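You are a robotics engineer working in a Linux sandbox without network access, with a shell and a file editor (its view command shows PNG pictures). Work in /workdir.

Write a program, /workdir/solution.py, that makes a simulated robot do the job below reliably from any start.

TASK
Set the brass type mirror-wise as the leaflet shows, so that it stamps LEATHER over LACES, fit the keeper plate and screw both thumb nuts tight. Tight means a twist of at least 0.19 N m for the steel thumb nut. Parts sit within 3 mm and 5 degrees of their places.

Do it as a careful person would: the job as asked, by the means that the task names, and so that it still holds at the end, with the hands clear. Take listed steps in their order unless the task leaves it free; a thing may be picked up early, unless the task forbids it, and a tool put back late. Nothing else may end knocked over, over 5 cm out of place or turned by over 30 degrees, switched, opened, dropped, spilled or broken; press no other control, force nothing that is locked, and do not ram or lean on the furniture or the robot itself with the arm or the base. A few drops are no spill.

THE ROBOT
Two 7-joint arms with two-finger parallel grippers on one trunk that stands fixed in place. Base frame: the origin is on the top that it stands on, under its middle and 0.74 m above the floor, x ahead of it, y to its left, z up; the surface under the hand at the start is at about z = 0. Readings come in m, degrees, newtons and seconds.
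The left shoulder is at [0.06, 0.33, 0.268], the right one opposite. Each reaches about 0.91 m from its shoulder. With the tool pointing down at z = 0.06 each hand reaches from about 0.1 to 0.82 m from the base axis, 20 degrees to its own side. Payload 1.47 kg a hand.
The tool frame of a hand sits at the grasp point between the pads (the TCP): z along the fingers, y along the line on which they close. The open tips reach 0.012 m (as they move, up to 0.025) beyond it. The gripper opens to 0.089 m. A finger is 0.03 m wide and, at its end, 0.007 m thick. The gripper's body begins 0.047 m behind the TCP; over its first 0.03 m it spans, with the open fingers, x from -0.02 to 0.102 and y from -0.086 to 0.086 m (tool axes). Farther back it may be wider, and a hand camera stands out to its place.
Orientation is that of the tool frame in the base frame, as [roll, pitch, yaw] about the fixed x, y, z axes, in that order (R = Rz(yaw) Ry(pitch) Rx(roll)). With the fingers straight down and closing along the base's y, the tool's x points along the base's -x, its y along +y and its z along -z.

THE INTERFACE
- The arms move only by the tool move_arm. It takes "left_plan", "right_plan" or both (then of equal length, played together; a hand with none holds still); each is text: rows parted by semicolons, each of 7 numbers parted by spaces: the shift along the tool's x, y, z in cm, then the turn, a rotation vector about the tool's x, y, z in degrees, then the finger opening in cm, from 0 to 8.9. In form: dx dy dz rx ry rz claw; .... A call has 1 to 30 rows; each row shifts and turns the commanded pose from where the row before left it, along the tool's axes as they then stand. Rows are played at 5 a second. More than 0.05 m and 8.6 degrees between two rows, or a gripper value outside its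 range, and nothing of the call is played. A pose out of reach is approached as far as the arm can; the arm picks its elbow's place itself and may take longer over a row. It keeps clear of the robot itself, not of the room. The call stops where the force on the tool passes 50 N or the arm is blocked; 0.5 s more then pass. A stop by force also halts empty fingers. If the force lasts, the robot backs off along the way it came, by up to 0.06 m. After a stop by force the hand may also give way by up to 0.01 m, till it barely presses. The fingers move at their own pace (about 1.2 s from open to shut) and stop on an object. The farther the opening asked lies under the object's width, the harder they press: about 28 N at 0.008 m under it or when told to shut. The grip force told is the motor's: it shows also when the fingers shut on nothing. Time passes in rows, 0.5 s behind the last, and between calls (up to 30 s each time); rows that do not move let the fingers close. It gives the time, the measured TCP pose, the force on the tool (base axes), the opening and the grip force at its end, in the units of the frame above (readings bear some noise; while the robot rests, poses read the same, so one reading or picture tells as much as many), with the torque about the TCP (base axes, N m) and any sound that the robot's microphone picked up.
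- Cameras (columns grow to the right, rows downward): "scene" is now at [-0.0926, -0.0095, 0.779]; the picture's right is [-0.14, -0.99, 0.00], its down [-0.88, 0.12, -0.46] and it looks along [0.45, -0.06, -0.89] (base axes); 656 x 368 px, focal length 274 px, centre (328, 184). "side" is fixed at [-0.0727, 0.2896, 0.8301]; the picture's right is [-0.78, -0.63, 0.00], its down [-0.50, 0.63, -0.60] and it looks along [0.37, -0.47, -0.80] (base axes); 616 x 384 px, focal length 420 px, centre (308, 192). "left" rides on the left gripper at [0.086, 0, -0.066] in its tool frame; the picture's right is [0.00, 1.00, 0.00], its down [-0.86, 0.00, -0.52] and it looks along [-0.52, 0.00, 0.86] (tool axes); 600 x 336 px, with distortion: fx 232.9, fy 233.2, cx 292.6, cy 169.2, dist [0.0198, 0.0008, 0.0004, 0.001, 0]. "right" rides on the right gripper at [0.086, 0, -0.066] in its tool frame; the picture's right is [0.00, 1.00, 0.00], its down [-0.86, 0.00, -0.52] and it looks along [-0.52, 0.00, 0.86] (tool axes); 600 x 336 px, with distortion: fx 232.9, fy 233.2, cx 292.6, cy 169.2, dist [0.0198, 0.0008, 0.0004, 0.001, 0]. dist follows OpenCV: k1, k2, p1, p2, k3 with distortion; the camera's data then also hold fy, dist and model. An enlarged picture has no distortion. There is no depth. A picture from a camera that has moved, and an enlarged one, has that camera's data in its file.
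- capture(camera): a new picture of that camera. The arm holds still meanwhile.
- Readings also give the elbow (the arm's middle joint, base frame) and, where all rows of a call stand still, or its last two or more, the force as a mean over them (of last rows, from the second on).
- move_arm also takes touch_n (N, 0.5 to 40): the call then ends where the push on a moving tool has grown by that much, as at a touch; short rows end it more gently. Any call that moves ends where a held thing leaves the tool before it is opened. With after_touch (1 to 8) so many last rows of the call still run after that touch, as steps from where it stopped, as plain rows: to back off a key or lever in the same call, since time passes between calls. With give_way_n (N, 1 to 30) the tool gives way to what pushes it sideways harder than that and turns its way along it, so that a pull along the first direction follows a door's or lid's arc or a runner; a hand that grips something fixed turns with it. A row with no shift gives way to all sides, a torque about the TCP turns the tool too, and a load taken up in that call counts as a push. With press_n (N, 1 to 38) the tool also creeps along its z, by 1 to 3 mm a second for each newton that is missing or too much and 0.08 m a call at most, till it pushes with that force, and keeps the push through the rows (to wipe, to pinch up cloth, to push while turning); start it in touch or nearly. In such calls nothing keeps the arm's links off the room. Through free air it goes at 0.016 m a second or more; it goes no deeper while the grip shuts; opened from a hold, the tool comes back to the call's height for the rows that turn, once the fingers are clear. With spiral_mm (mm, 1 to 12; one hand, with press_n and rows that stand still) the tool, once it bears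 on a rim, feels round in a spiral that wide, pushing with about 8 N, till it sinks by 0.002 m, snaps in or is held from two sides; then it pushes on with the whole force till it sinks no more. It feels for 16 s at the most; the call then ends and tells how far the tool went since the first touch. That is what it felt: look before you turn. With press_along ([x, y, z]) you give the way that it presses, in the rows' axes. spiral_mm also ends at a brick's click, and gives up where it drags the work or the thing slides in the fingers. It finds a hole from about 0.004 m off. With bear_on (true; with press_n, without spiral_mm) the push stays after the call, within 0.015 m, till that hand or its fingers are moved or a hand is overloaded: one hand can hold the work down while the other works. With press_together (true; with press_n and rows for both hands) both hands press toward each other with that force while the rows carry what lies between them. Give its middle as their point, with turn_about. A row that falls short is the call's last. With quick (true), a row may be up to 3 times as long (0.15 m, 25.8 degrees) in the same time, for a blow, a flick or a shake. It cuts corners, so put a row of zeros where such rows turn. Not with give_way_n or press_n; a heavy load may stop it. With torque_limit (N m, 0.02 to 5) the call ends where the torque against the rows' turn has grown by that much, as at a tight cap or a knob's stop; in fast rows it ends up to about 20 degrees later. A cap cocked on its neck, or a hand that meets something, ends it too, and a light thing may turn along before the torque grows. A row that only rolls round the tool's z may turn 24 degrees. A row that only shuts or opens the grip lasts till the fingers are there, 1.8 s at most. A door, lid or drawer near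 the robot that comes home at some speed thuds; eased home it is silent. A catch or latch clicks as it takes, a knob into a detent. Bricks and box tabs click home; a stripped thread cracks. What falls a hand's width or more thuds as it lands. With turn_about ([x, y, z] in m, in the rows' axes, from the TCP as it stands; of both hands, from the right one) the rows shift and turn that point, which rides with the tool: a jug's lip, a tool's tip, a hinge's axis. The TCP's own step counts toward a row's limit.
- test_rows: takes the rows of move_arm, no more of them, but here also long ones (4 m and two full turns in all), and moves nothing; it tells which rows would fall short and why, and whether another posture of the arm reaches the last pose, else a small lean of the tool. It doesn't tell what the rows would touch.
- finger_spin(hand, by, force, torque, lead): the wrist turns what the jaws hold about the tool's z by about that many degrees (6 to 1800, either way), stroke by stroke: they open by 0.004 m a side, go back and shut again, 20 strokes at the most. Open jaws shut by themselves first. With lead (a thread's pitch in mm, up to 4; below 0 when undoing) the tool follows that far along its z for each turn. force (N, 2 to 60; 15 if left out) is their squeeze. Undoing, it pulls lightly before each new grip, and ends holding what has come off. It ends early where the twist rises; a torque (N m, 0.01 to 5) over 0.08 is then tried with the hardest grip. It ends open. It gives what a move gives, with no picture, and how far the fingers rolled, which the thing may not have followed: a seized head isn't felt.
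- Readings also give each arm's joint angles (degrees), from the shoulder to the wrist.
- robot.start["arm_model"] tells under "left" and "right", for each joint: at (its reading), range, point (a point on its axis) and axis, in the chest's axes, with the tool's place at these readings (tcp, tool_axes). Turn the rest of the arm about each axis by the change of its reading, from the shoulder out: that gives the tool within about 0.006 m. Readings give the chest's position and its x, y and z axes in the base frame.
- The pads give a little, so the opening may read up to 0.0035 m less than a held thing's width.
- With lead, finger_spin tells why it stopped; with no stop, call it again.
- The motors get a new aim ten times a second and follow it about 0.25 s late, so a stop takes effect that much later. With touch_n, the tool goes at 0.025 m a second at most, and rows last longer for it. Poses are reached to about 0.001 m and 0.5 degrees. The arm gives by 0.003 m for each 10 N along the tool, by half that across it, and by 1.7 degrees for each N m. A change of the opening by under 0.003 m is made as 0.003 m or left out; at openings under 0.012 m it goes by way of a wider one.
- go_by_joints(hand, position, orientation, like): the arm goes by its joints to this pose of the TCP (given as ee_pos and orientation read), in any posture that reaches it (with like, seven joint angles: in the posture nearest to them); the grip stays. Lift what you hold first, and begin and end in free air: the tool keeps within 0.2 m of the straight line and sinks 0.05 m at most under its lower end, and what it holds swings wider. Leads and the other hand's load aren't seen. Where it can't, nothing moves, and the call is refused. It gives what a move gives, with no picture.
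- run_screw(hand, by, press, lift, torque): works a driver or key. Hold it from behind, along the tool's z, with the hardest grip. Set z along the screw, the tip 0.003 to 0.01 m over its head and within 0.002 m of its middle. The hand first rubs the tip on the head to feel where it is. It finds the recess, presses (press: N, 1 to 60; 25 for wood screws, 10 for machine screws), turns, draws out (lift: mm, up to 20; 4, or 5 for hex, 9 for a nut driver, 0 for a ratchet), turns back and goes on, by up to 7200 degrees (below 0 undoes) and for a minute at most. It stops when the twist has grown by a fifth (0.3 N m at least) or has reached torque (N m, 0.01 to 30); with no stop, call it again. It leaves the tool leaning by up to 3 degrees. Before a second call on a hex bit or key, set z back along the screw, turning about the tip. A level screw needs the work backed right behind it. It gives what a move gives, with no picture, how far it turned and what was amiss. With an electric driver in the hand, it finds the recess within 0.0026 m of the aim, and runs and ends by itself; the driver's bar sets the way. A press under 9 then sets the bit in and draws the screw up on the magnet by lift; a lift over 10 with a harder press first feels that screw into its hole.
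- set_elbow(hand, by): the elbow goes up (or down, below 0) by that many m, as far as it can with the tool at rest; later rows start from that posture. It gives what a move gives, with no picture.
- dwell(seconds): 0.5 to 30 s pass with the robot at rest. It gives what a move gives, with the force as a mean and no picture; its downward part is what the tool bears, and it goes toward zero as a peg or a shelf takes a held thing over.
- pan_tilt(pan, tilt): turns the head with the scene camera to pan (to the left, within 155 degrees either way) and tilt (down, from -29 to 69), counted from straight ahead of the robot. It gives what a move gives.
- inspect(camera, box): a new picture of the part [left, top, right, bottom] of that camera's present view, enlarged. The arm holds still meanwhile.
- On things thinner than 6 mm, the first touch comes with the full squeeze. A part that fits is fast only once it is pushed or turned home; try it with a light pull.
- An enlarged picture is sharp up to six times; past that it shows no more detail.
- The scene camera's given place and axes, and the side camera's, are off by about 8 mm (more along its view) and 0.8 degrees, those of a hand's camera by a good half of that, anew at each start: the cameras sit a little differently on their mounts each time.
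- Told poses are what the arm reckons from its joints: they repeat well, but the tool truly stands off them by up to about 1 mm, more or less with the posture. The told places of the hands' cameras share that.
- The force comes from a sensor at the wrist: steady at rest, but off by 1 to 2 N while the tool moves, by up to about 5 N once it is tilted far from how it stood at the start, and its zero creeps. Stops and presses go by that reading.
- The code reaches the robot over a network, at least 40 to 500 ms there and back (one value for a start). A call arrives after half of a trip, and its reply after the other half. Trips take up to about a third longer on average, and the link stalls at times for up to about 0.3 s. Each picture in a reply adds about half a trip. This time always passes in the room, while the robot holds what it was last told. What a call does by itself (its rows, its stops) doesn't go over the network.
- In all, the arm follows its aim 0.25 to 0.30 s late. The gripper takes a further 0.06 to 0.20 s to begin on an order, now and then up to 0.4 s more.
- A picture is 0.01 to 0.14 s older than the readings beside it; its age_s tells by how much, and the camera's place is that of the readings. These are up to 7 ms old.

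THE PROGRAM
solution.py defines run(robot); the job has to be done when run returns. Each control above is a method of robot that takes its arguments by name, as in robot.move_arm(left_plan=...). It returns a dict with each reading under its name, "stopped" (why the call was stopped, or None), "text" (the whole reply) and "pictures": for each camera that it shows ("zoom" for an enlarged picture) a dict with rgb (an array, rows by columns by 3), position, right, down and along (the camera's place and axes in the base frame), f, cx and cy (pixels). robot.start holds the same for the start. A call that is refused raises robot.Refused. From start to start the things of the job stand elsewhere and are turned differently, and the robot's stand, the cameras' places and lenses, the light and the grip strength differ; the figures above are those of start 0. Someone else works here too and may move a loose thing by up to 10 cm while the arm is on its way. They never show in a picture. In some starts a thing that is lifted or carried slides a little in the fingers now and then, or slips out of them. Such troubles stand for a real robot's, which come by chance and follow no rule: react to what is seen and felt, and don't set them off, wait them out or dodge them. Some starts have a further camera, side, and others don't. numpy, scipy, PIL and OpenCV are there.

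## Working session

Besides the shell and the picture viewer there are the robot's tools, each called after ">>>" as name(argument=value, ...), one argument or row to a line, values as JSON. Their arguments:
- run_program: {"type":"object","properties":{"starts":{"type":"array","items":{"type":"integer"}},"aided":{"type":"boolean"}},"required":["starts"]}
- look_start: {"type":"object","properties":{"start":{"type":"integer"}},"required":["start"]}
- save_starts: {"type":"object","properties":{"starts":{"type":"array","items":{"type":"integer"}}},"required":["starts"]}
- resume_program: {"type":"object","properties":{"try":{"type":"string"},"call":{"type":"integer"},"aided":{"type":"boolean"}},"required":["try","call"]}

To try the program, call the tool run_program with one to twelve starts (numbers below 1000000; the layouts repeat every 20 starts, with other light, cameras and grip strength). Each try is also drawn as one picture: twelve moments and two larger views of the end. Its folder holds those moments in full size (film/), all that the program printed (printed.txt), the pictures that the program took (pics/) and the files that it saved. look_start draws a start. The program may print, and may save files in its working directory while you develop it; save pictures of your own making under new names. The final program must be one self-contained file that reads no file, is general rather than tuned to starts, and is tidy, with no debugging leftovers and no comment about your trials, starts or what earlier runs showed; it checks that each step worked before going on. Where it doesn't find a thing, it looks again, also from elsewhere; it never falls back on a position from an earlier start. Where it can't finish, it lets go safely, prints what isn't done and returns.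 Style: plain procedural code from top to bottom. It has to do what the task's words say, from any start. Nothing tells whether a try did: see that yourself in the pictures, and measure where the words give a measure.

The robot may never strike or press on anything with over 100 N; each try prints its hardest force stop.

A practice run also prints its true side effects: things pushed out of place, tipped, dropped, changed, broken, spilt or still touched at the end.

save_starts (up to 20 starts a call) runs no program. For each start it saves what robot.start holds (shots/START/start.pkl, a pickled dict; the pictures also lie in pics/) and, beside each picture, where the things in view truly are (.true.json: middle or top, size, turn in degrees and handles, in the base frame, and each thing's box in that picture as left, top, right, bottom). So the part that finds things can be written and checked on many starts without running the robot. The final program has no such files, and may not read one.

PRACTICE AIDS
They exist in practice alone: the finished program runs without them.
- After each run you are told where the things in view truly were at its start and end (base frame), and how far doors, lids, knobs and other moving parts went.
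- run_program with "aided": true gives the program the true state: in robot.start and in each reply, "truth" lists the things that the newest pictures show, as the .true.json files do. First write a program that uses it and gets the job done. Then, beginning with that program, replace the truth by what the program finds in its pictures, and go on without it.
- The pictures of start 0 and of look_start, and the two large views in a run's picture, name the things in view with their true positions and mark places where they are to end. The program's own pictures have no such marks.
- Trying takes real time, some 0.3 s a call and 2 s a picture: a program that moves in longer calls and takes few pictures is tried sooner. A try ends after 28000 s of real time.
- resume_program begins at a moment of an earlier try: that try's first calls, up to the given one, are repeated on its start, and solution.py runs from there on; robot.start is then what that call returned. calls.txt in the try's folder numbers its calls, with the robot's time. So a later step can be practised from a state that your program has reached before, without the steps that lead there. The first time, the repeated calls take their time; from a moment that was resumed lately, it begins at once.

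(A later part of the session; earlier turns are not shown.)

```bash
cd /workdir && cat src/7_things.py src/8_stock.py
```

```text
# ---------------------------------------------------------------- telling the things apart

BLOCK_RESTS = ((turn(), 12.2 * MM, 180), (turn(x=180), 12.2 * MM, 180),  # attitude, height, yaws that differ
               (turn(y=90), 8 * MM, 360), (turn(x=100.6), 10.5 * MM, 360))
BLOCK_LEANS = [(attitude, -corners(placed(attitude, BLOCK_SOLID))[..., 2].min(), 360) for angle in range(15, 180, 15)
               for attitude in (turn(x=angle), turn(y=angle), turn(x=90) @ turn(z=angle))]
RESTS = {"block": [((rest @ turn(z=half))[2, :3], height) for rest, height, _ in BLOCK_RESTS for half in (0, 180)],
         "nut": [(np.array([0, 0, 1]), 5 * MM)],
         "plate": [(np.array([0, 0, 1]), 2 * MM)]}  # the way that points up, and the height


def yellowness(colours):
    return np.log((np.minimum(1.15 * colours[..., 0], colours[..., 1]) + 8) / (colours[..., 2] + 8))


def brass_share(view, colours):
    """From 0 to 1: how much each colour looks like brass, which may also be burnt out to white."""
    plain = np.clip(np.percentile(yellowness(view.rgb[::8, ::8]), 55), -0.25, 0.25)
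    return np.clip((yellowness(colours) - plain - 0.18) / 0.25, 0, 1)


def brass_tint(view, colours):
    glare = np.clip((colours[..., :2].min(axis=-1) - 225) / 20, 0, 1)
    return np.maximum(2 * brass_share(view, colours) - 1, 1.5 * glare - 1)


def paint(stamp, pixels, value):
    cv2.fillConvexPoly(stamp, cv2.convexHull(np.round(pixels * 16).astype(np.int32)), value, shift=4)


def block_stamp(frame, eye, to_pixels, shape):
    """Where a block at this pose shows brass; its dark face counts a little against."""
    stamp = np.zeros(shape, np.float32)
    for points in corners(BLOCK_CORE):
        paint(stamp, to_pixels(apply(frame, points)), 1)
    if apply(inverse(frame), eye)[2] > BLOCK_HALF[2]:
        paint(stamp, to_pixels(apply(frame, np.array(BLOCK_PANEL) * MM)), -0.1)
    return stamp


def levels_near(job, spot, reach=0.025):
    """The heights of the level faces that a thing near this spot may rest on."""
    bearers = [thing for thing in job.things if thing.done or thing.kind == "plate"]
    frames, halves = joined([fixtures(job)] + [placed(thing.pose, HULLS[thing.kind]) for thing in bearers])
    local = np.einsum("oi,oij->oj", spot - frames[:, :3, 3], frames[:, :3, :3])
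    beyond = (np.abs(local) - halves)[:, :2].max(axis=1)
    tops = frames[:, 2, 3] + halves[:, 2]
    floor = tops[beyond < -reach].max(initial=0)
    wide = halves[:, :2].min(axis=1) > 4.2 * MM
    return sorted({round(top, 3) for top in tops[(beyond < reach) & wide & (tops > floor - MM)]})


def distinct(matches, count):
    """The best matches, without those that lie close to a better one."""
    kept = []
    for _, frame in matches:
        steps = [inverse(known) @ frame for known in kept]
        if all(np.linalg.norm(step[:3, 3]) > 4 * MM or step[2, 2] < 0.97 or abs(step[0, 0]) < 0.93 for step in steps):
            kept.append(frame)
            if len(kept) == count:
                break
    return kept


def shows_face(view, frame):
    """Tells whether a view shows the whole face of a block at this pose."""
    rim, eye = apply(frame, np.array(rectangle(-6, 6, -7, 7, 12.2)) * MM), view.pose[:3, 3]
    return (unit(apply(inverse(frame), eye))[2] > 0.4 and in_picture(view, project(view, rim)).all()
            and not hidden(rim, eye, view.screens, MM).any())


def read_letter(views, frame):
    """The letter on a block's face, the block's pose turned to suit it, and how alike they are."""
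    cell, size, slack = 0.2 * MM, 76, 5
    steps = (np.arange(size + 2 * slack) - (size + 2 * slack - 1) / 2) * cell
    face = apply(frame, np.stack([*np.meshgrid(steps, steps), np.full((len(steps),) * 2, BLOCK_HALF[2])], axis=-1))
    images = [np.sqrt(from_above(view, face)[0].mean(axis=2)) for view in views if shows_face(view, frame)]
    best = (None, frame, 0.0)
    for letter, parts in LETTERS.items() if images else ():
        shape = np.zeros((size, size), np.uint8)
        cv2.fillPoly(shape, [np.round((part[:, :2] * MM / cell + (size - 1) / 2) * 16).astype(np.int32)
                             for part in parts], 255, cv2.LINE_AA, shift=4)
        shape = cv2.GaussianBlur(shape.astype(np.float32), (0, 0), 0.8)[3:-3, 6:-6]
        for quarters in range(4):
            likeness = np.mean([cv2.matchTemplate(np.rot90(image, quarters).copy(), shape, cv2.TM_CCOEFF_NORMED).max()
                                for image in images])
            if likeness > best[2]:
                best = (letter, frame @ turn(z=90 * quarters), likeness)
    return best


def model_of(kind, letter=None):
    if kind == "block":
        return np.vstack([BLOCK_EDGES, edges(BLOCK_PANEL, 1.5)] + ([LETTER_EDGES[letter]] if letter else []))
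    return NUT_EDGES if kind == "nut" else PLATE_EDGES


def brass_cover(views, frame):
    """How well a block at this pose covers the brass in the views."""
    grid = ground_grid(frame[:3, 3], (0.03, 0.03), 0.5 * MM, frame[2, 3])
    scores = []
    for view in views:
        eye = view.pose[:3, 3]
        stamp = block_stamp(frame, eye, lambda p: (on_ground(p, eye, frame[2, 3]) - grid[0, 0, :2]) / (0.5 * MM),
                            grid.shape[:2])
        scores.append((stamp * brass_tint(view, from_above(view, grid)[0])).sum() * (0.5 * MM) ** 2 / BRASS_AREA)
    return np.mean(scores)


def brass_near(job, view, spot, reach):
    """The area of brass that a view shows around a spot, apart from the known things."""
    grid = ground_grid(spot, (reach + 0.012,) * 2, MM, spot[2])
    colours, shown = from_above(view, grid)
    known = joined([placed(job.bench, RESTS_SOLID)] + [thing_solid(t) for t in job.things if t.kind == "block"])
    beyond = view.pose[:3, 3] + 1.5 * (grid.reshape(-1, 3) - view.pose[:3, 3])
    free = ~hidden(beyond, view.pose[:3, 3], known, -MM).reshape(shown.shape)
    return (np.maximum(brass_tint(view, colours), 0) * shown * free).sum() * MM ** 2


def places_taken(job, spot):
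    return [thing.pose[:3, 3] for thing in job.things
            if thing.kind != "plate" and np.linalg.norm(thing.pose[:3, 3] - spot) < 0.08]


def unclaimed(job, kind, matches):
    """The matches, the best first, without those that lie within a known thing or a fixture."""
    gaps = clearance([frame for _, frame in matches], CORES[kind], surroundings(job))
    return sorted((item for item, gap in zip(matches, gaps) if gap > -3.5 * MM), key=RATING, reverse=True)


def at_rest(job, kind, frame):
    """The pose freed of small errors in tilt and height, if it is close to one in which the thing lies level."""
    for up, height in RESTS[kind]:
        world_up = frame[:3, :3] @ up
        for floor in levels_near(job, frame[:3, 3]):
            if slant(world_up) < 4 and abs(frame[2, 3] - floor - height) < 1.8 * MM:
                axis = unit(np.cross(world_up, [0, 0, 1]))
                return moved_to(pose(rotvec=axis * slant(world_up)) @ frame, (*frame[:2, 3], floor + height))
    return frame


def find_block(job, views, spot, reach, rests):
    """The block that the views show near a spot, lying in one of the given ways, or None."""
    model, screens, taken = model_of("block"), surroundings(job), places_taken(job, spot)
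    tint = (brass_tint, lambda *where: block_stamp(*where) * MM ** 2 / BRASS_AREA / 2)
    matches = []
    for floor in levels_near(job, spot):
        for attitude, height, span in rests:
            guesses = [pose((*spot[:2], floor + height), (0, 0, yaw)) @ attitude for yaw in range(0, span, 10)]
            matches += best_matches(views, model, BLOCK_CORE, guesses, (reach, reach), MM, tint, taken)
    best, least = None, 0.8
    spread = (2, 2, 1, 2, 2, 5) if rests is BLOCK_RESTS else (2, 2, 2, 6, 6, 6)
    for guess in distinct(unclaimed(job, "block", matches), 7 if rests is BLOCK_RESTS else 14):
        frame, support = fit_pose(views, model, BLOCK_CORE, guess, spread, (2, 1.5, 1, 0.8), screens)
        letter, turned, likeness = read_letter(views, frame)
        if likeness > 0.75:
            frame, support = fit_pose(views, model_of("block", letter), BLOCK_CORE, turned, (1, 1, 1, 2, 2, 3),
                                      (1.5, 1, 0.8), screens)
            letter, frame, likeness = read_letter(views, frame)
        score = support + brass_cover(views, frame) / 2
        if score > least and support > 0.5:
            best, least = Record(kind="block", pose=at_rest(job, "block", frame), done=False, score=score,
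                                 letter=letter if likeness > 0.8 else None), score
    return best


def find_nut(job, views, spot, reach):
    """The nut that the views show near a spot, lying flat, leaning or on its rim, or None."""
    matches, taken = [], places_taken(job, spot)
    for floor in levels_near(job, spot):
        for tilts in ((0,), (18, 36), (54, 72, 90)):
            guesses = [pose((*spot[:2], floor + abs(turn(y=tilt)[2, :3]) @ (12.2, 0, 5) * MM), (0, 0, yaw))
                       @ turn(y=tilt) for tilt in tilts for yaw in range(0, 360 if tilt else 1, 15)]
            matches += best_matches(views, NUT_EDGES, NUT_CORE, guesses, (reach, reach), MM, None, taken)
    fits = [fit_pose(views, NUT_EDGES, NUT_CORE, guess, (2, 2, 2, 6, 6, 6), (2, 2, 1.5, 1, 0.8), surroundings(job))
            for _, guess in unclaimed(job, "nut", matches)[:6]]
    frame, support = max(fits, key=SUPPORT, default=(None, 0))
    if support < 0.7:
        return None
    axis = frame[:3, 2] * np.sign(frame[2, 2])
    frame = pose(frame[:3, 3], (0, 0, heading(axis))) @ turn(y=slant(axis))
    return Record(kind="nut", pose=at_rest(job, "nut", frame), done=False, score=support, letter=None)


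def blue_tint(_, colours):
    blueness = np.log((colours[..., 2] + 8) / (colours[..., 0] + 8))
    return np.clip((blueness - np.median(blueness) - 0.3) / 0.15, -1, 1)


def plate_stamp(frame, _, to_pixels, shape):
    stamp = np.zeros(shape, np.float32)
    for x0, x1, y, value in ((-30, 30, 102, 1), (7, 27, 57, 0), (-27, -7, 41, 0)):
        paint(stamp, to_pixels(apply(frame, np.array(rectangle(x0, x1, -y, y, 2)) * MM)), value)
    return stamp / stamp.sum() / 2


def find_plate(job, views, spot, reach):
    """The keeper plate that the views show near a spot, lying level or leaning, or None."""
    screens = joined([thing_solid(thing) for thing in job.things])
    fits = []
    for height, rolls in ((0.022, (0,)), (0.04, (0,)), (0.033, (-38, -25, -12, 12, 25, 38)), (0.048, (-12, 0, 12))):
        guesses = [pose((*spot[:2], height), (0, 0, yaw)) @ turn(y=roll) for yaw in range(0, 360, 3) for roll in rolls]
        matches = best_matches(views, PLATE_EDGES, None, guesses, (reach, reach), 2 * MM, (blue_tint, plate_stamp))
        for frame in (guess @ turn(z=yaw) for _, guess in matches[:2] for yaw in (0, 180)):
            for reaches in ((6, 4, 3), (4, 3, 2, 1.5)):
                frame, support = fit_pose(views, PLATE_EDGES, None, frame, (5, 5, 8, 6, 6, 2), reaches, screens)
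            fits.append((frame, support))
        frame = max(fits, key=SUPPORT)[0]  # the edges of its two faces are easily mixed up
        guesses = [frame @ pose((x * MM, 0, z * MM), (0, roll, 0))
                   for x, z in ((0, -2), (-2, -2), (2, -2), (-2, 0), (2, 0), (0, 2)) for roll in (-3, 0, 3)]
        fits += [fit_pose(views, PLATE_EDGES, None, guess, (3, 3, 3, 3, 3, 2), (2, 2, 1.5), screens)
                 for guess in guesses]
        frame, support = max(fits, key=SUPPORT)
        if support > 0.85:
            break
    if support < 0.6:
        return None
    return Record(kind="plate", pose=at_rest(job, "plate", frame), done=False, score=support, letter=None)


def find_spots(job, view):
    """Places in a wide view that stand out and that no known thing explains, as (weight, place)."""
    cell = 1.5 * MM
    grid = apply(job.bench, ground_grid((0, 0), (0.28, 0.48), cell, -12 * MM))
    colours, shown = from_above(view, grid)
    eye = view.pose[:3, 3]
    known = np.zeros(shown.shape, np.uint8)
    solids = [placed(job.holder, HOLDER_SOLID), placed(job.bench, RESTS_SOLID), placed(job.leaflet, LEAFLET_SOLID),
              view.screens]
    solids += [placed(t.pose, PLATE_HULL) if t.kind == "plate" else thing_solid(t) for t in job.things]
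    for points in corners(joined(solids)):
        if points[:, 2].max() < eye[2] - 0.02:
            flat = on_ground(apply(inverse(job.bench), points), apply(inverse(job.bench), eye), -12 * MM)
            paint(known, (flat - apply(inverse(job.bench), grid[0, 0])[:2]) / cell, 1)
    free = cv2.dilate(known | ~shown, np.ones((5, 5), np.uint8)) == 0
    field = edge_field(colours) * free[..., None]
    brass = cv2.erode(brass_share(view, colours), np.ones((3, 3), np.uint8)) * free

    def around(image, radius):
        return cv2.GaussianBlur(image.astype(np.float32), (0, 0), radius / cell)

    knobbly = around(np.linalg.norm(field, axis=2), 8 * MM) - np.linalg.norm(around(field, 8 * MM), axis=2)
    weight = (knobbly + 0.3 * around(brass, 7 * MM)) * np.clip(2 - 8 * around(brass, 35 * MM), 0, 1)
    peaks = (weight >= cv2.dilate(weight, np.ones((15, 15), np.uint8))) & (weight > 0.03)
    return sorted(zip(weight[peaks], grid[peaks]), key=RATING, reverse=True)


# ---------------------------------------------------------------- keeping track of the things

def hand_cost(job, hand, tool, strain):
    """How unwelcome it is to bring this hand to a pose; more so where something went wrong near it before."""
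    arm = job.arms[hand]
    setbacks = sum(2 if np.trace(past[:3, :3].T @ tool[:3, :3]) > 2.8 else 0.4
                   for past in arm.setbacks if np.hypot(*(past - tool)[:2, 3]) < 0.04)
    return (0.5 * (arm.parked and not job.arms[other(hand)].parked) + apart(arm.aim, tool)[1] / 360
            + 32 * max(0, strain - 0.75) ** 2 + setbacks)


def look_at(job, spot, standpoints, span, hands=HANDS):
    """Views of a spot from whichever hand suits; standpoints say where the spot is to lie in the tool's frame."""
    options = []
    for hand in hands:
        for yaw, tilt, spread in ((y, t, s) for y in range(0, 360, 30) for t in (0, 20, -20, 40) for s in (1, 0.5)):
            goals = [tool_down(spot, yaw, tilt) @ pose(np.multiply(point, (-1, -spread, -1))) for point in standpoints]
            strain = max(strain_at(hand, goal) for goal in goals)
            if strain < 1:
                cost = max(hand_cost(job, hand, goal, strain) for goal in goals)
                options.append((cost + abs(tilt) / 25 + 1 / spread, hand, goals))
    tries = 0
    for _, hand, goals in sorted(options, key=RATING):
        if clearance(goals, hand_solid(OPEN), obstacles(job, hand)).min() > 0.015:
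            if apart(job.arms[hand].aim, goals[-1])[0] < apart(job.arms[hand].aim, goals[0])[0]:
                goals.reverse()
            views = [hand_view(job, hand, spot, span) for goal in goals if not travel(job, hand, goal, OPEN)]
            tries += 1
            if len(views) > len(goals) / 2 or tries > 3:
                return views
    return []


def lacking(job):
    return [kind for kind, count in COUNTS.items()
            for _ in range(count - sum(thing.kind == kind for thing in job.things))]


def identify(job, views, spot, reach):
    """The block or nut that the views show near a spot, or None."""
    found = find_block(job, views, spot, reach, BLOCK_RESTS)
    if found is None or found.score < (1 if found.letter else 1.13):
        rivals = [found, find_nut(job, views, spot, reach)]
        if rivals[1] is None and max(brass_near(job, view, spot, reach) for view in views) > BRASS_AREA / 2:
            rivals.append(find_block(job, views, spot, reach, BLOCK_LEANS))
        found = max(filter(None, rivals), key=lambda thing: thing.score, default=None)
    return found


def examine(job, spot, reach=0.02, expected=None):
    """Looks closely at a spot, and enters and returns the block or nut that lies there, if one is lacking.

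    A nut is taken to lie the same way round as the expected pose.
    """
    views = look_at(job, spot, CLOSE_LOOKS, 0.08 + 2 * reach)
    thing = identify(job, views, spot, reach) if views else None
    if thing is None or thing.kind not in lacking(job):
        return None
    if reach > 0.02 and np.hypot(*(thing.pose[:3, 3] - spot)[:2]) > 0.018:  # it lies at the edge of the views
        return examine(job, thing.pose[:3, 3])
    if thing.kind == "nut" and expected is not None and thing.pose[:3, 2] @ expected[:3, 2] < -0.5:
        thing.pose = thing.pose @ turn(y=180)
    job.things.append(thing)
    return thing


def forget(job, thing):
    job.things = [known for known in job.things if known is not thing]


def look_again(job, thing):
    """Replaces what is known of a thing by what is seen at its place now."""
    forget(job, thing)
    if thing.kind == "plate":
        examine_plate(job, thing.pose[:3, 3])
    else:
        examine(job, thing.pose[:3, 3], expected=thing.pose)


def examine_plate(job, spot):
    views = look_at(job, spot, WIDE_LOOKS, 0.42)
    plate = find_plate(job, views, spot, 0.12) if views else None
    if plate is not None:
        job.things.append(plate)
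    return plate


def overviews(job, by_hand):
    """Wide views of the whole bench, one after another: from the head, or from the hands."""
    if by_hand:
        for x, y in ((-0.1, -0.3), (0.1, -0.3), (0.12, 0), (-0.13, 0), (0.1, 0.3), (-0.1, 0.3)):
            yield from look_at(job, apply(job.bench, (x, y, -0.02)), WIDE_LOOKS[:1], 0.5)
    else:
        for hand in HANDS:
            park(job, hand)
        yield from [scene_view(job, apply(job.bench, (0.02, y, -0.02)), 0.72) for y in (-0.2, 0.2)]


def plate_of(job):
    """The keeper plate; it is searched for if its place is not known."""
    for thing in job.things:
        if thing.kind == "plate":
            return thing
    lost_at, job.lost_at = job.lost_at, None
    if lost_at is not None and examine_plate(job, np.array([*lost_at[:2], HOLDER_TOP])):
        return plate_of(job)
    middle = apply(job.bench, (-0.05, 0, 0))
    for by_hand in (False, True):
        for view in overviews(job, by_hand):
            glimpse = find_plate(job, [view], middle, 0.25)
            plate = glimpse and examine_plate(job, glimpse.pose[:3, 3])
            if plate:
                return plate
    raise RuntimeError("the keeper plate is not to be found")


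def striking_spots(job, by_hand, least):
    """Places that stand out in wide views by a least weight, as (place, reach)."""
    visited = []
    for view in overviews(job, by_hand):
        spots = [spot for weight, spot in find_spots(job, view) if weight > least]
        count = len(lacking(job))
        for spot in sorted(spots[:count], key=lambda place: place[1]) + spots[count:]:
            known = [thing.pose[:3, 3] for thing in job.things] + visited
            if all(np.hypot(*(spot - place)[:2]) > 0.016 for place in known):
                visited.append(spot)
                yield spot, 0.03 if by_hand else 0.02


def spots_on_work(job):
    """Places on the holder and on the plate, where wide views don't tell what lies there."""
    for frame in (job.holder, plate_of(job).pose):
        yield from ((apply(frame, (0, y, 0.005)), 0.04) for y in (-0.075, 0, 0.075))


def resurvey(job):
    """Looks again where the holder and the loose plate are, as what falls may knock them aside."""
    track_holder(job)
    if not plate_of(job).done:
        look_again(job, plate_of(job))
    plate_of(job)


def likely_spots(job):
    """Places to look for what is lacking, as (place, reach), from the likely to the far-fetched."""
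    lost_at, job.lost_at = job.lost_at, None
    if lost_at is not None:
        resurvey(job)
        yield np.array([*lost_at[:2], 0.025]), 0.035
    for _ in range(2):
        yield from striking_spots(job, False, 0.33)
    if lost_at is not None:
        yield from spots_on_work(job)
    yield from striking_spots(job, True, 0.33)
    resurvey(job)
    yield from spots_on_work(job)
    for by_hand, least in ((False, 0.14), (True, 0.2)):
        yield from striking_spots(job, by_hand, least)


def take_stock(job, *kinds):
    """Searches, ever more thoroughly, until all things of these kinds are known."""
    spots = likely_spots(job)
    while set(kinds) & set(lacking(job)):
        spot = next(spots, None)
        if spot is None:
            return
        examine(job, *spot)


def track_holder(job):
    """Looks whether the holder has been shifted; if so, all that is set in it has gone along."""
    views = look_at(job, job.holder[:3, 3], WIDE_LOOKS, 0.42)
    if not views:
        return
    job.holder_in_doubt = False
    known = job.arms[views[0].hand].holder
    guesses = [known @ turn(z=yaw) for yaw in range(-40, 41, 2)]
    guess = best_matches(views, np.vstack([HOLDER_OUTLINE, HOLDER_HANDLE]), None, guesses, (0.11, 0.11), 2 * MM)[0][1]
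    screens = joined([thing_solid(thing) for thing in job.things if not thing.done])
    fits = [fit_pose(views, HOLDER_OUTLINE, None, start, (3, 3, 0.01, 0.01, 0.01, 2), (4, 3, 2, 1.2), screens)
            for start in (known, guess)]
    seen, support = max(fits, key=SUPPORT)
    distance, angle = apart(known, seen)
    if support > 0.7 and (distance > MM or angle > 0.5):
        step = seen @ inverse(known)
        job.holder = step @ job.holder
        for arm in job.arms.values():
            arm.holder = step @ arm.holder
        for thing in job.things:
            thing.pose = step @ thing.pose if thing.done else thing.pose
```

```bash
cd /workdir && cat src/9_grips.py src/a_handle.py
```

```text
# ---------------------------------------------------------------- choosing a grip

def patch(*spans):
    """Points that fill a box given as (x0, x1, y0, y1, z0, z1) in mm."""
    axes = [np.linspace(low, high, int((high - low) / 1.5) + 1) for low, high in np.reshape(spans, (3, 2))]
    return np.stack(np.meshgrid(*axes), axis=-1).reshape(-1, 3) * MM


def hold(axis, width, face, least, cost=0.0, shun=None, at=(0, 0, 0)):
    """A way to hold a thing at a point: the pads close along an axis, cover a least share of a face and shun a part."""
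    return Record(axis=np.array(axis, float), width=width * MM, least=least, cost=cost, shun=shun,
                  at=np.array(at) * MM, face=np.array(at) * MM + face)


HOLDS = {"block": [hold((0, 1, 0), 18, patch(-8, 8, 0, 0, -4.4, 9), 0.3, shun=patch(-8, 8, 0, 0, -12.2, -4.4)),
                   hold((1, 0, 0), 16, patch(0, 0, -9, 9, -11.4, 9), 0.22),
                   hold((0, 1, 0), 23, patch(-8, 8, 0, 0, -11.4, -4.4), 0.7, 2),
                   hold((0, 0, 1), 24.4, patch(-5, 5, -6, 6, 0, 0), 0.6, 4)],
         "nut": [hold(turn(z=yaw)[:3, 1], 25, patch(0, 0, 0, 0, -4.2, 4.2), 0.6) for yaw in range(0, 180, 15)]
         + [hold((0, 0, 1), 10, patch(-8, 8, -8, 8, 0, 0), 0.4)],
         "plate": [hold((1, 0, 0), 60, patch(0, 0, -12, 12, -1.6, 1.6), 0.6, abs(y) / 20, at=(0, y, 0))
                   for y in (0, -35, 35, -80, 80)]  # by its edges, or else through its windows
         + [hold((1, 0, 0), width, patch(0, 0, -12, 12, -1.6, 1.6), 0.4, 4, at=(x, 0, 0))
            for x, width in ((0, 14.4), (-11.4, 37.2), (11.4, 37.2))]}
PAD_SHIFTS = np.array([pose((x * MM, 0, z * MM)) for z in (-5, -3, -1, 0.7, 2, 3, 4.5, 7)
                       for x in (0, -4, 4, -8, 8, -11, 11, -12.5, 12.5, -14, 14, -17, 17)])
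TILTS = np.arange(-30, 66, 5)


def under_pads(helds, points, width, margin):
    """For each way of holding, the share of the points that lie between the pads, grown by a margin."""
    local = points @ helds[:, :3, :3].transpose(0, 2, 1) + helds[:, None, :3, 3]
    return ((np.abs(local[..., 0]) < 15 * MM + margin) & (local[..., 2] < fingertip(width) + margin)).mean(axis=1)


def square_frames(thing, way):
    """Tool frames that close along a hold's axis or nearly so, each with the thing's pose once the pads square it."""
    for axis in (sign * thing.pose[:3, :3] @ way.axis for sign in (1, -1)):
        rise = 90 - slant(axis)
        level_tool = tool_down(apply(thing.pose, way.at), heading(axis) - 90)
        for roll in (rise * (abs(rise) > 4),) if thing.kind == "plate" else (0, -10, 10, -20, 20, -30, 30):
            if abs(roll - rise) < (5.5 if thing.kind == "nut" else 11.5):
                square = level_tool @ turn(x=-roll)
                askew = (abs(roll) + abs(roll - rise)) / 5
                yield square, square @ turn(x=rise) @ inverse(level_tool) @ thing.pose, askew


def grip_options(job, thing, suits, firmness):
    for way in HOLDS[thing.kind]:
        for square, squared, askew in square_frames(thing, way):
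            for tilt in TILTS:
                middle = square @ turn(y=tilt) @ pose((0, 0, -fingertip(way.width)))
                tools = middle @ PAD_SHIFTS
                helds = inverse(tools) @ squared
                share = under_pads(helds, way.face, way.width, -0.5 * MM)
                good = share >= way.least * firmness
                good &= clearance(tools, finger_solid(way.width), TABLE_SOLID) > 1.2 * MM
                if way.shun is not None:
                    good &= under_pads(helds, way.shun, way.width, 2 * MM) == 0
                costs = way.cost + askew + abs(tilt) / 60 + 4 * (1 - share) ** 2 + 20 * np.abs(PAD_SHIFTS[:, 0, 3])
                for hand in HANDS if good.any() else ():
                    strain = max(strain_at(hand, raised(middle, height)) for height in (0, 0.08))
                    if strain < 1:
                        later = suits(hand, helds[good], way.width) + hand_cost(job, hand, middle, strain)
                        yield Record(hand=hand, way=way, costs=costs[good] + later, tools=tools[good],
                                     helds=helds[good])


def plan_grip(job, thing, suits, firmness=1.0):
    """The best grip on a thing, or None. A firmness under 1 lets the pads cover that much less of it.

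    suits(hand, helds, width) gives what each way of holding costs later on.
    """
    avoid = {hand: obstacles(job, hand, thing) for hand in HANDS}
    best, least = None, np.inf
    for group in sorted(grip_options(job, thing, suits, firmness), key=lambda option: option.costs.min()):
        width = group.way.width
        for spare, extra in ((9 * MM, 0), (5.5 * MM, 1.5)):
            worth = np.flatnonzero(group.costs + extra < least)
            if len(worth):
                solid = joined([hand_solid(width + spare), finger_solid(width)])
                gaps = np.minimum(*(clearance(raised(group.tools[worth], height), solid, avoid[group.hand], 4 * MM)
                                    for height in (0, 0.012)))
                costs = np.where(gaps > MM, group.costs[worth] + extra + (4 - gaps / MM) ** 2 / 8, np.inf)
                if costs.min() < least:
                    k, least = worth[costs.argmin()], costs.min()
                    best = Record(hand=group.hand, tool=group.tools[k], held=group.helds[k], width=width,
                                  opening=width + spare, cost=least)
    return best


def laying_costs(kind, helds, width):
    """For each way of holding and each tilt of the tool, how good it is to set the thing down so."""
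    attitudes = np.array([tool_down((0, 0, 0), 0, tilt) for tilt in TILTS])
    rows = (attitudes @ helds[:, None])[..., 2, :]
    lowest = (rows[..., :3] @ corners(SOLIDS[kind]).reshape(-1, 3).T).min(axis=-1) + rows[..., 3]
    room = (attitudes[:, 2, :3] @ corners(hand_solid(width + 8 * MM)).reshape(-1, 3).T).min(axis=-1) - lowest
    lean = np.degrees(np.arccos(np.clip(rows[..., 2], -1, 1)))
    if kind == "block":
        costs = np.select([lean < 23, np.abs(lean - 93) < 18, lean > 168],
                          [(lean / 13) ** 2, 30 + ((lean - 93) / 10) ** 2, 60], np.inf)
    else:
        costs = np.select([lean < 40, np.abs(lean - 90) < 13, lean > 160],
                          [(lean / 15) ** 2, 30 + ((lean - 90) / 5) ** 2, 60], np.inf)
    awkward = np.maximum(0, 4 - room / MM) ** 2 / 4 + (TILTS / 50) ** 2
    return np.where(room > 1.5 * MM, costs + awkward, np.inf)


def suits_laying(kind):
    return lambda _, helds, width: laying_costs(kind, helds, width).min(axis=1)


def suits_slot(job, place, margin):
    """Rates grips by whether the hand can set a block in its place, past the blocks that are set already."""
    done = [thing_solid(thing) for thing in job.things if thing.done]
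    avoid = joined([placed(job.holder @ pose((0, -margin, 0)), HOLDER_SOLID), *done])

    def costs(hand, helds, width):
        centred = helds.copy()
        centred[:, 1, 3] = 0
        tools = job.holder @ place.local @ pose((margin, 0, 0)) @ inverse(centred)
        lean = slant(-tools[0, :3, 2])
        if abs(width - 18 * MM) > 1.5 * MM or lean > 21 or strain_at(hand, tools[0]) > 1:
            return np.inf
        gaps = clearance(tools, joined([finger_solid(width - 3 * MM), finger_solid(width + 2 * MM)]), avoid)
        return np.where(gaps > margin / 3, lean / 4, np.inf)
    return costs


def suits_studs(job):
    """Rates grips on the plate: square, by the middle of its edges, and within reach at the holder."""
    def costs(hand, helds, width):
        tool, aside = job.holder @ inverse(helds[0]), np.abs(helds[:, 0, 3])
        if width < 1.9 * PLATE_HALF[0] or slant(-tool[:3, 2]) > 3 or strain_at(hand, tool) > 1:
            return np.inf
        return np.where(aside < 0.015, 100 * aside + 300 * np.abs(fingertip(width) - helds[:, 2, 3] - 4.5 * MM), np.inf)
    return costs


def plate_rest(job, frame):
    """The plate's pose on its rails, turned the same way round as a given pose."""
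    return job.bench @ PLATE_REST @ turn(z=180 * round(heading((inverse(job.bench) @ frame)[:3, 0]) / 180))


def suits_rails(job, plate):
    """Rates grips on the plate by whether the hand can lay it down on its rails."""
    def costs(hand, helds, width):
        tools = raised(plate_rest(job, plate.pose), 3 * MM) @ inverse(helds)
        if strain_at(hand, tools[0]) > 1:
            return np.inf
        gaps = clearance(tools, hand_solid(width + 8 * MM), obstacles(job, hand, plate))
        return np.where(gaps > 0, slant(-tools[0, :3, 2]) / 15, np.inf)
    return costs


def suits_spinning(stud):
    """Rates grips on a nut: the tool must turn about the nut's own axis."""
    def costs(hand, helds, width):
        depth = fingertip(width) - helds[:, 2, 3]
        square = (helds[:, 2, 2] < -0.998) & (np.abs(helds[:, 0, 3]) < MM) & (depth < 3.5 * MM)
        return np.where(square, np.linalg.norm(stud - shoulder(hand)), np.inf)
    return costs


def free_spots(job, hand, load):
    """Places on the board, other than where it was, to set a load down and handle it; the best first."""
    spots = apply(job.bench, [(x * MM, side * y * MM, BOARD_TOP - HOLDER_TOP) for x in range(-100, 111, 15)
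                               for y in range(150, 271, 15) for side in (-1, 1)])
    taken = [thing.pose[:2, 3] for thing in job.things + [load]]
    taken += list(placed(job.bench, RESTS_SOLID)[0][:, :2, 3])
    room = np.linalg.norm(spots[:, None, :2] - np.array(taken), axis=2).min(axis=1)
    near_base = np.min([np.linalg.norm((spots - shoulder(h))[:, :2], axis=1) for h in HANDS], axis=0)
    way = np.linalg.norm(spots[:, :2] - job.arms[hand].aim[:2, 3], axis=1)
    costs = 100 * np.maximum(0, 0.06 - room) + 20 * np.maximum(0, 0.3 - near_base) + 2 * way
    return spots[np.argsort(costs)]


# ---------------------------------------------------------------- picking up and putting down

def lift(job, hand, height=0.04):
    return slide(job, hand, raised(job.arms[hand].aim, height), stride=0.012)


def release(job, hand, spare=8 * MM):
    """Opens the fingers a little and draws them straight up."""
    arm = job.arms[hand]
    set_grip(job, hand, arm.grip.width + spare)
    arm.load = None
    lift(job, hand)


def holding(job, hand):
    return -5 * MM < job.reading[hand + "_grip_width"] - job.arms[hand].grip.width < 2 * MM


def pick(job, thing, grip):
    """Takes hold of a thing and lifts it. Where that fails, the hand is left empty and the thing is looked for."""
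    hand, arm = grip.hand, job.arms[grip.hand]
    hover = raised(grip.tool, 0.04)
    if travel(job, hand, hover, grip.opening):
        return False
    view = hand_view(job, hand, thing.pose[:3, 3], 0.3 if thing.kind == "plate" else 0.09)
    frame, support = fit_pose([view], model_of(thing.kind, thing.letter), CORES[thing.kind], thing.pose,
                              (2, 2, 0.1, 0.2, 0.2, 0.01 if thing.kind == "nut" else 2), (3, 2, 1.2, 0.8),
                              surroundings(job, thing))
    if support > 0.55 and apart(frame, thing.pose)[0] < 3 * MM:
        tool = frame @ inverse(thing.pose) @ grip.tool
        if not (settle(job, hand, raised(tool, 0.032)) or slide(job, hand, tool, stride=4 * MM, touch_n=6)):
            arm.grip = grip
            set_grip(job, hand, grip.width - 8 * MM)
            grip.held = pose(apply(inverse(tool_pose(job.reading, hand)), tool[:3, 3]) * [1, 0, 1]) @ grip.held
            if holding(job, hand) and not (slide(job, hand, raised(arm.aim, 0.01), stride=3 * MM, touch_n=10)
                                           and holding(job, hand)):
                forget(job, thing)
                arm.load = thing
                lift(job, hand, 0.03)
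                return still_held(job, hand)
            set_grip(job, hand, grip.opening)
        arm.setbacks.append(tool)
        lift(job, hand)
    look_again(job, thing)
    return False


def still_held(job, hand):
    """Tells whether the load is still between the fingers; if not, it counts as lost."""
    arm = job.arms[hand]
    if arm.load is not None and not holding(job, hand):
        arm.load, job.lost_at = None, apply(tool_pose(job.reading, hand), arm.grip.held[:3, 3])
    return arm.load is not None


def look_in_hand(job, hand):
    """Measures how the load sits between the fingers. Tells whether it was made out."""
    arm = job.arms[hand]
    thing, held = arm.load, arm.grip.held
    model, core = model_of(thing.kind, thing.letter), CORES[thing.kind]
    view = hand_view(job, hand, apply(arm.aim, held[:3, 3]), 0.3 if thing.kind == "plate" else 0.075)
    closing_in = (1.2, 0.8, 0.5) if thing.kind == "block" else (1.5, 1, 0.8)

    def fit(guess, spread, reaches):
        """A pose near the guess, rated by its support and by how little it has turned since it was gripped."""
        def place(numbers, _=None):
            return view.tool @ moved_to(pose(rotvec=numbers[3:]) @ guess, guess[:3, 3] + numbers[:3] * MM)

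        numbers, support = fit_edges([view], model, core, place, np.array(spread), np.array(reaches) * MM)
        frame = inverse(view.tool) @ place(numbers)
        return support - apart(held, frame)[1] / 200, frame

    rating, seen = fit(held, (1.5, 0.7, 0.15, 0.3, 1, 0.7), (2, *closing_in))
    slid = (0.5, 1, 0.5), [(0, 0, 0)]  # how freely the load may turn in the fit, and turns to begin from
    swung = (0.5, 6, 0.5), [(0, y, 0) for y in (0, -10, 10, -22, 22)]
    askew = (4, 6, 4), [(x, 0, z) for x in (0, -7, 7) for z in (0, -8, 8)]
    for play_room, turns in (slid, swung, askew):
        if rating < 0.7:
            guesses = [moved_to(turn(*angles) @ held, held[:3, 3] + np.array([x, 0, z]) * MM)
                       for angles in turns for x in (0, -3, 3, -6, 6) for z in (0, 3, 6)]
            rough = sorted((fit(guess, (3, 1, 3, *play_room), (2.5, 1.5)) for guess in guesses), key=RATING)
            rival = max((fit(guess, (2, 1, 2, *play_room), closing_in) for _, guess in rough[-4:]), key=RATING)
            rating, seen = rival if rival[0] > rating + 0.08 else (rating, seen)
    if rating > 0.5:
        arm.grip.held = seen
    return rating > 0.5


def laying_pose(job, hand, spot, yaw):
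    """The tool's pose that sets the load down on a spot, as nearly upright as the grip allows."""
    grip, kind = job.arms[hand].grip, job.arms[hand].load.kind
    costs = laying_costs(kind, grip.held[None], grip.width)[0]
    attitude = tool_down((0, 0, 0), yaw, TILTS[costs.argmin()] if np.isfinite(costs.min()) else 0)
    load = placed(attitude @ grip.held, SOLIDS[kind])
    lowest = corners(joined([load, placed(attitude, finger_solid(grip.width))]))[..., 2].min()
    return moved_to(attitude, spot - [*(attitude @ grip.held)[:2, 3], lowest])


def put_down(job, hand):
    """Sets the load, if it is still there, down on a free part of the board and looks how it lies."""
    arm = job.arms[hand]
    thing, avoid, tried = arm.load, obstacles(job, hand), []
    for spot in free_spots(job, hand, thing) if thing else ():
        if any(np.linalg.norm(spot - place) < 0.04 for place in tried) or len(tried) > 5:
            continue
        solid = joined([hand_solid(arm.grip.width + 8 * MM), placed(arm.grip.held, SOLIDS[thing.kind])])
        options = []
        for yaw in range(0, 360, 15):
            tool = laying_pose(job, hand, spot, yaw)
            strain = max(strain_at(hand, raised(tool, height)) for height in (0, 0.08))
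            if strain < 1 and clearance([raised(tool, 4 * MM)], solid, avoid)[0] > 3.5 * MM:
                options.append((hand_cost(job, hand, tool, strain), yaw))
        if not options:
            continue
        tried.append(spot)
        yaw = min(options)[1]
        stopped = travel(job, hand, raised(laying_pose(job, hand, spot, yaw), 0.03))
        if still_held(job, hand) and not stopped:
            look_in_hand(job, hand)
            tool = laying_pose(job, hand, spot, yaw)
            slide(job, hand, raised(tool, 0.025))
            way = between(arm.aim, raised(tool, 4 * MM), stride=3 * MM)
            play(job, hand, way + between(way[-1], raised(tool, -4 * MM), stride=0.8 * MM), touch_n=4)
            if arm.aim[2, 3] < tool[2, 3] + 9 * MM:
                expected = arm.aim @ arm.grip.held
                release(job, hand)
                examine(job, spot, expected=expected)
                break
            lift(job, hand)
        if not still_held(job, hand):
            break
    if arm.load is not None:
        raise RuntimeError(f"there is no room to put the {thing.kind} down")


def ways_out(job, thing):
    """Level shifts of a thing; first those that bring it farthest from all that stands beside it."""
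    frames, halves = joined([surroundings(job, thing), placed(job.leaflet, LEAFLET_SOLID)])
    beside = corners((frames, halves))[..., 2].max(axis=1) > corners(thing_solid(thing))[..., 2].min() + 2 * MM

    def room(shift):
        path = [pose(shift * part) @ thing.pose for part in (0.1, 0.3, 0.6, 1)]
        gaps = clearance(path, SOLIDS[thing.kind], (frames[beside], halves[beside]), 0.03)
        return gaps.sum() + 5 * min(gaps.min(), 0)
    return sorted((turn(z=angle)[:3, 0] * 0.03 for angle in range(0, 360, 15)), key=room, reverse=True)


def drag_options(job, thing, shift):
    """Ways to set the shut fingers on top of a thing and shift them, as (cost, hand, tool, shift)."""
    points = corners(thing_solid(thing)).reshape(-1, 3)
    top = points[points[:, 2] > points[:, 2].max() - 3 * MM].mean(axis=0)
    top = thing.pose[:3, 3] if thing.kind == "plate" else top
    for hand in HANDS:
        avoid = obstacles(job, hand, thing)
        for yaw, tilt, x in product(range(0, 360, 15), (0, 20, -20), (0, -9, 9)):
            tool = tool_down(top, yaw, tilt) @ pose((x * MM, 0, -fingertip(0)))
            strain = max(strain_at(hand, raised(tool, height)) for height in (0, 0.08))
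            gap = clearance([tool, pose(shift) @ tool], hand_solid(0), avoid, 5 * MM).min() if strain < 1 else 0
            if gap > MM:
                yield hand_cost(job, hand, tool, strain) + abs(tilt) / 5 + abs(x) / 9 - gap / MM, hand, tool, shift


def drag(job, thing):
    """Draws a thing that no hand can grip out into the open, under the tips of the shut fingers."""
    choices = (min(drag_options(job, thing, shift), key=RATING, default=None) for shift in ways_out(job, thing))
    choice = next(filter(None, choices), None)
    if choice is None:
        raise RuntimeError(f"no hand can get at a {thing.kind}")
    _, hand, tool, shift = choice
    arm = job.arms[hand]
    if not travel(job, hand, raised(tool, 0.03), 0):
        if slide(job, hand, raised(tool, -5 * MM), stride=1.5 * MM, touch_n=3):
            slide(job, hand, pose(shift) @ arm.aim, stride=1.5 * MM, press_n=4)
            thing.pose = pose(shift / 2) @ thing.pose
        lift(job, hand)
    arm.setbacks.append(tool)
    look_again(job, thing)


def rearrange(job, thing):
    """Moves a thing to a free spot, righting it as far as it can. If it is hemmed in, makes room round it."""
    movers = [known for known in job.things
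              if not known.done and known.kind != "plate" and apart(known.pose, thing.pose)[0] < 0.07]
    for firmness, mover in product((1, 0.55), sorted(movers, key=lambda known: apart(known.pose, thing.pose)[0])):
        grip = plan_grip(job, mover, suits_laying(mover.kind), firmness)
        if grip is not None:
            if pick(job, mover, grip):
                put_down(job, grip.hand)
            return
    drag(job, thing)
```

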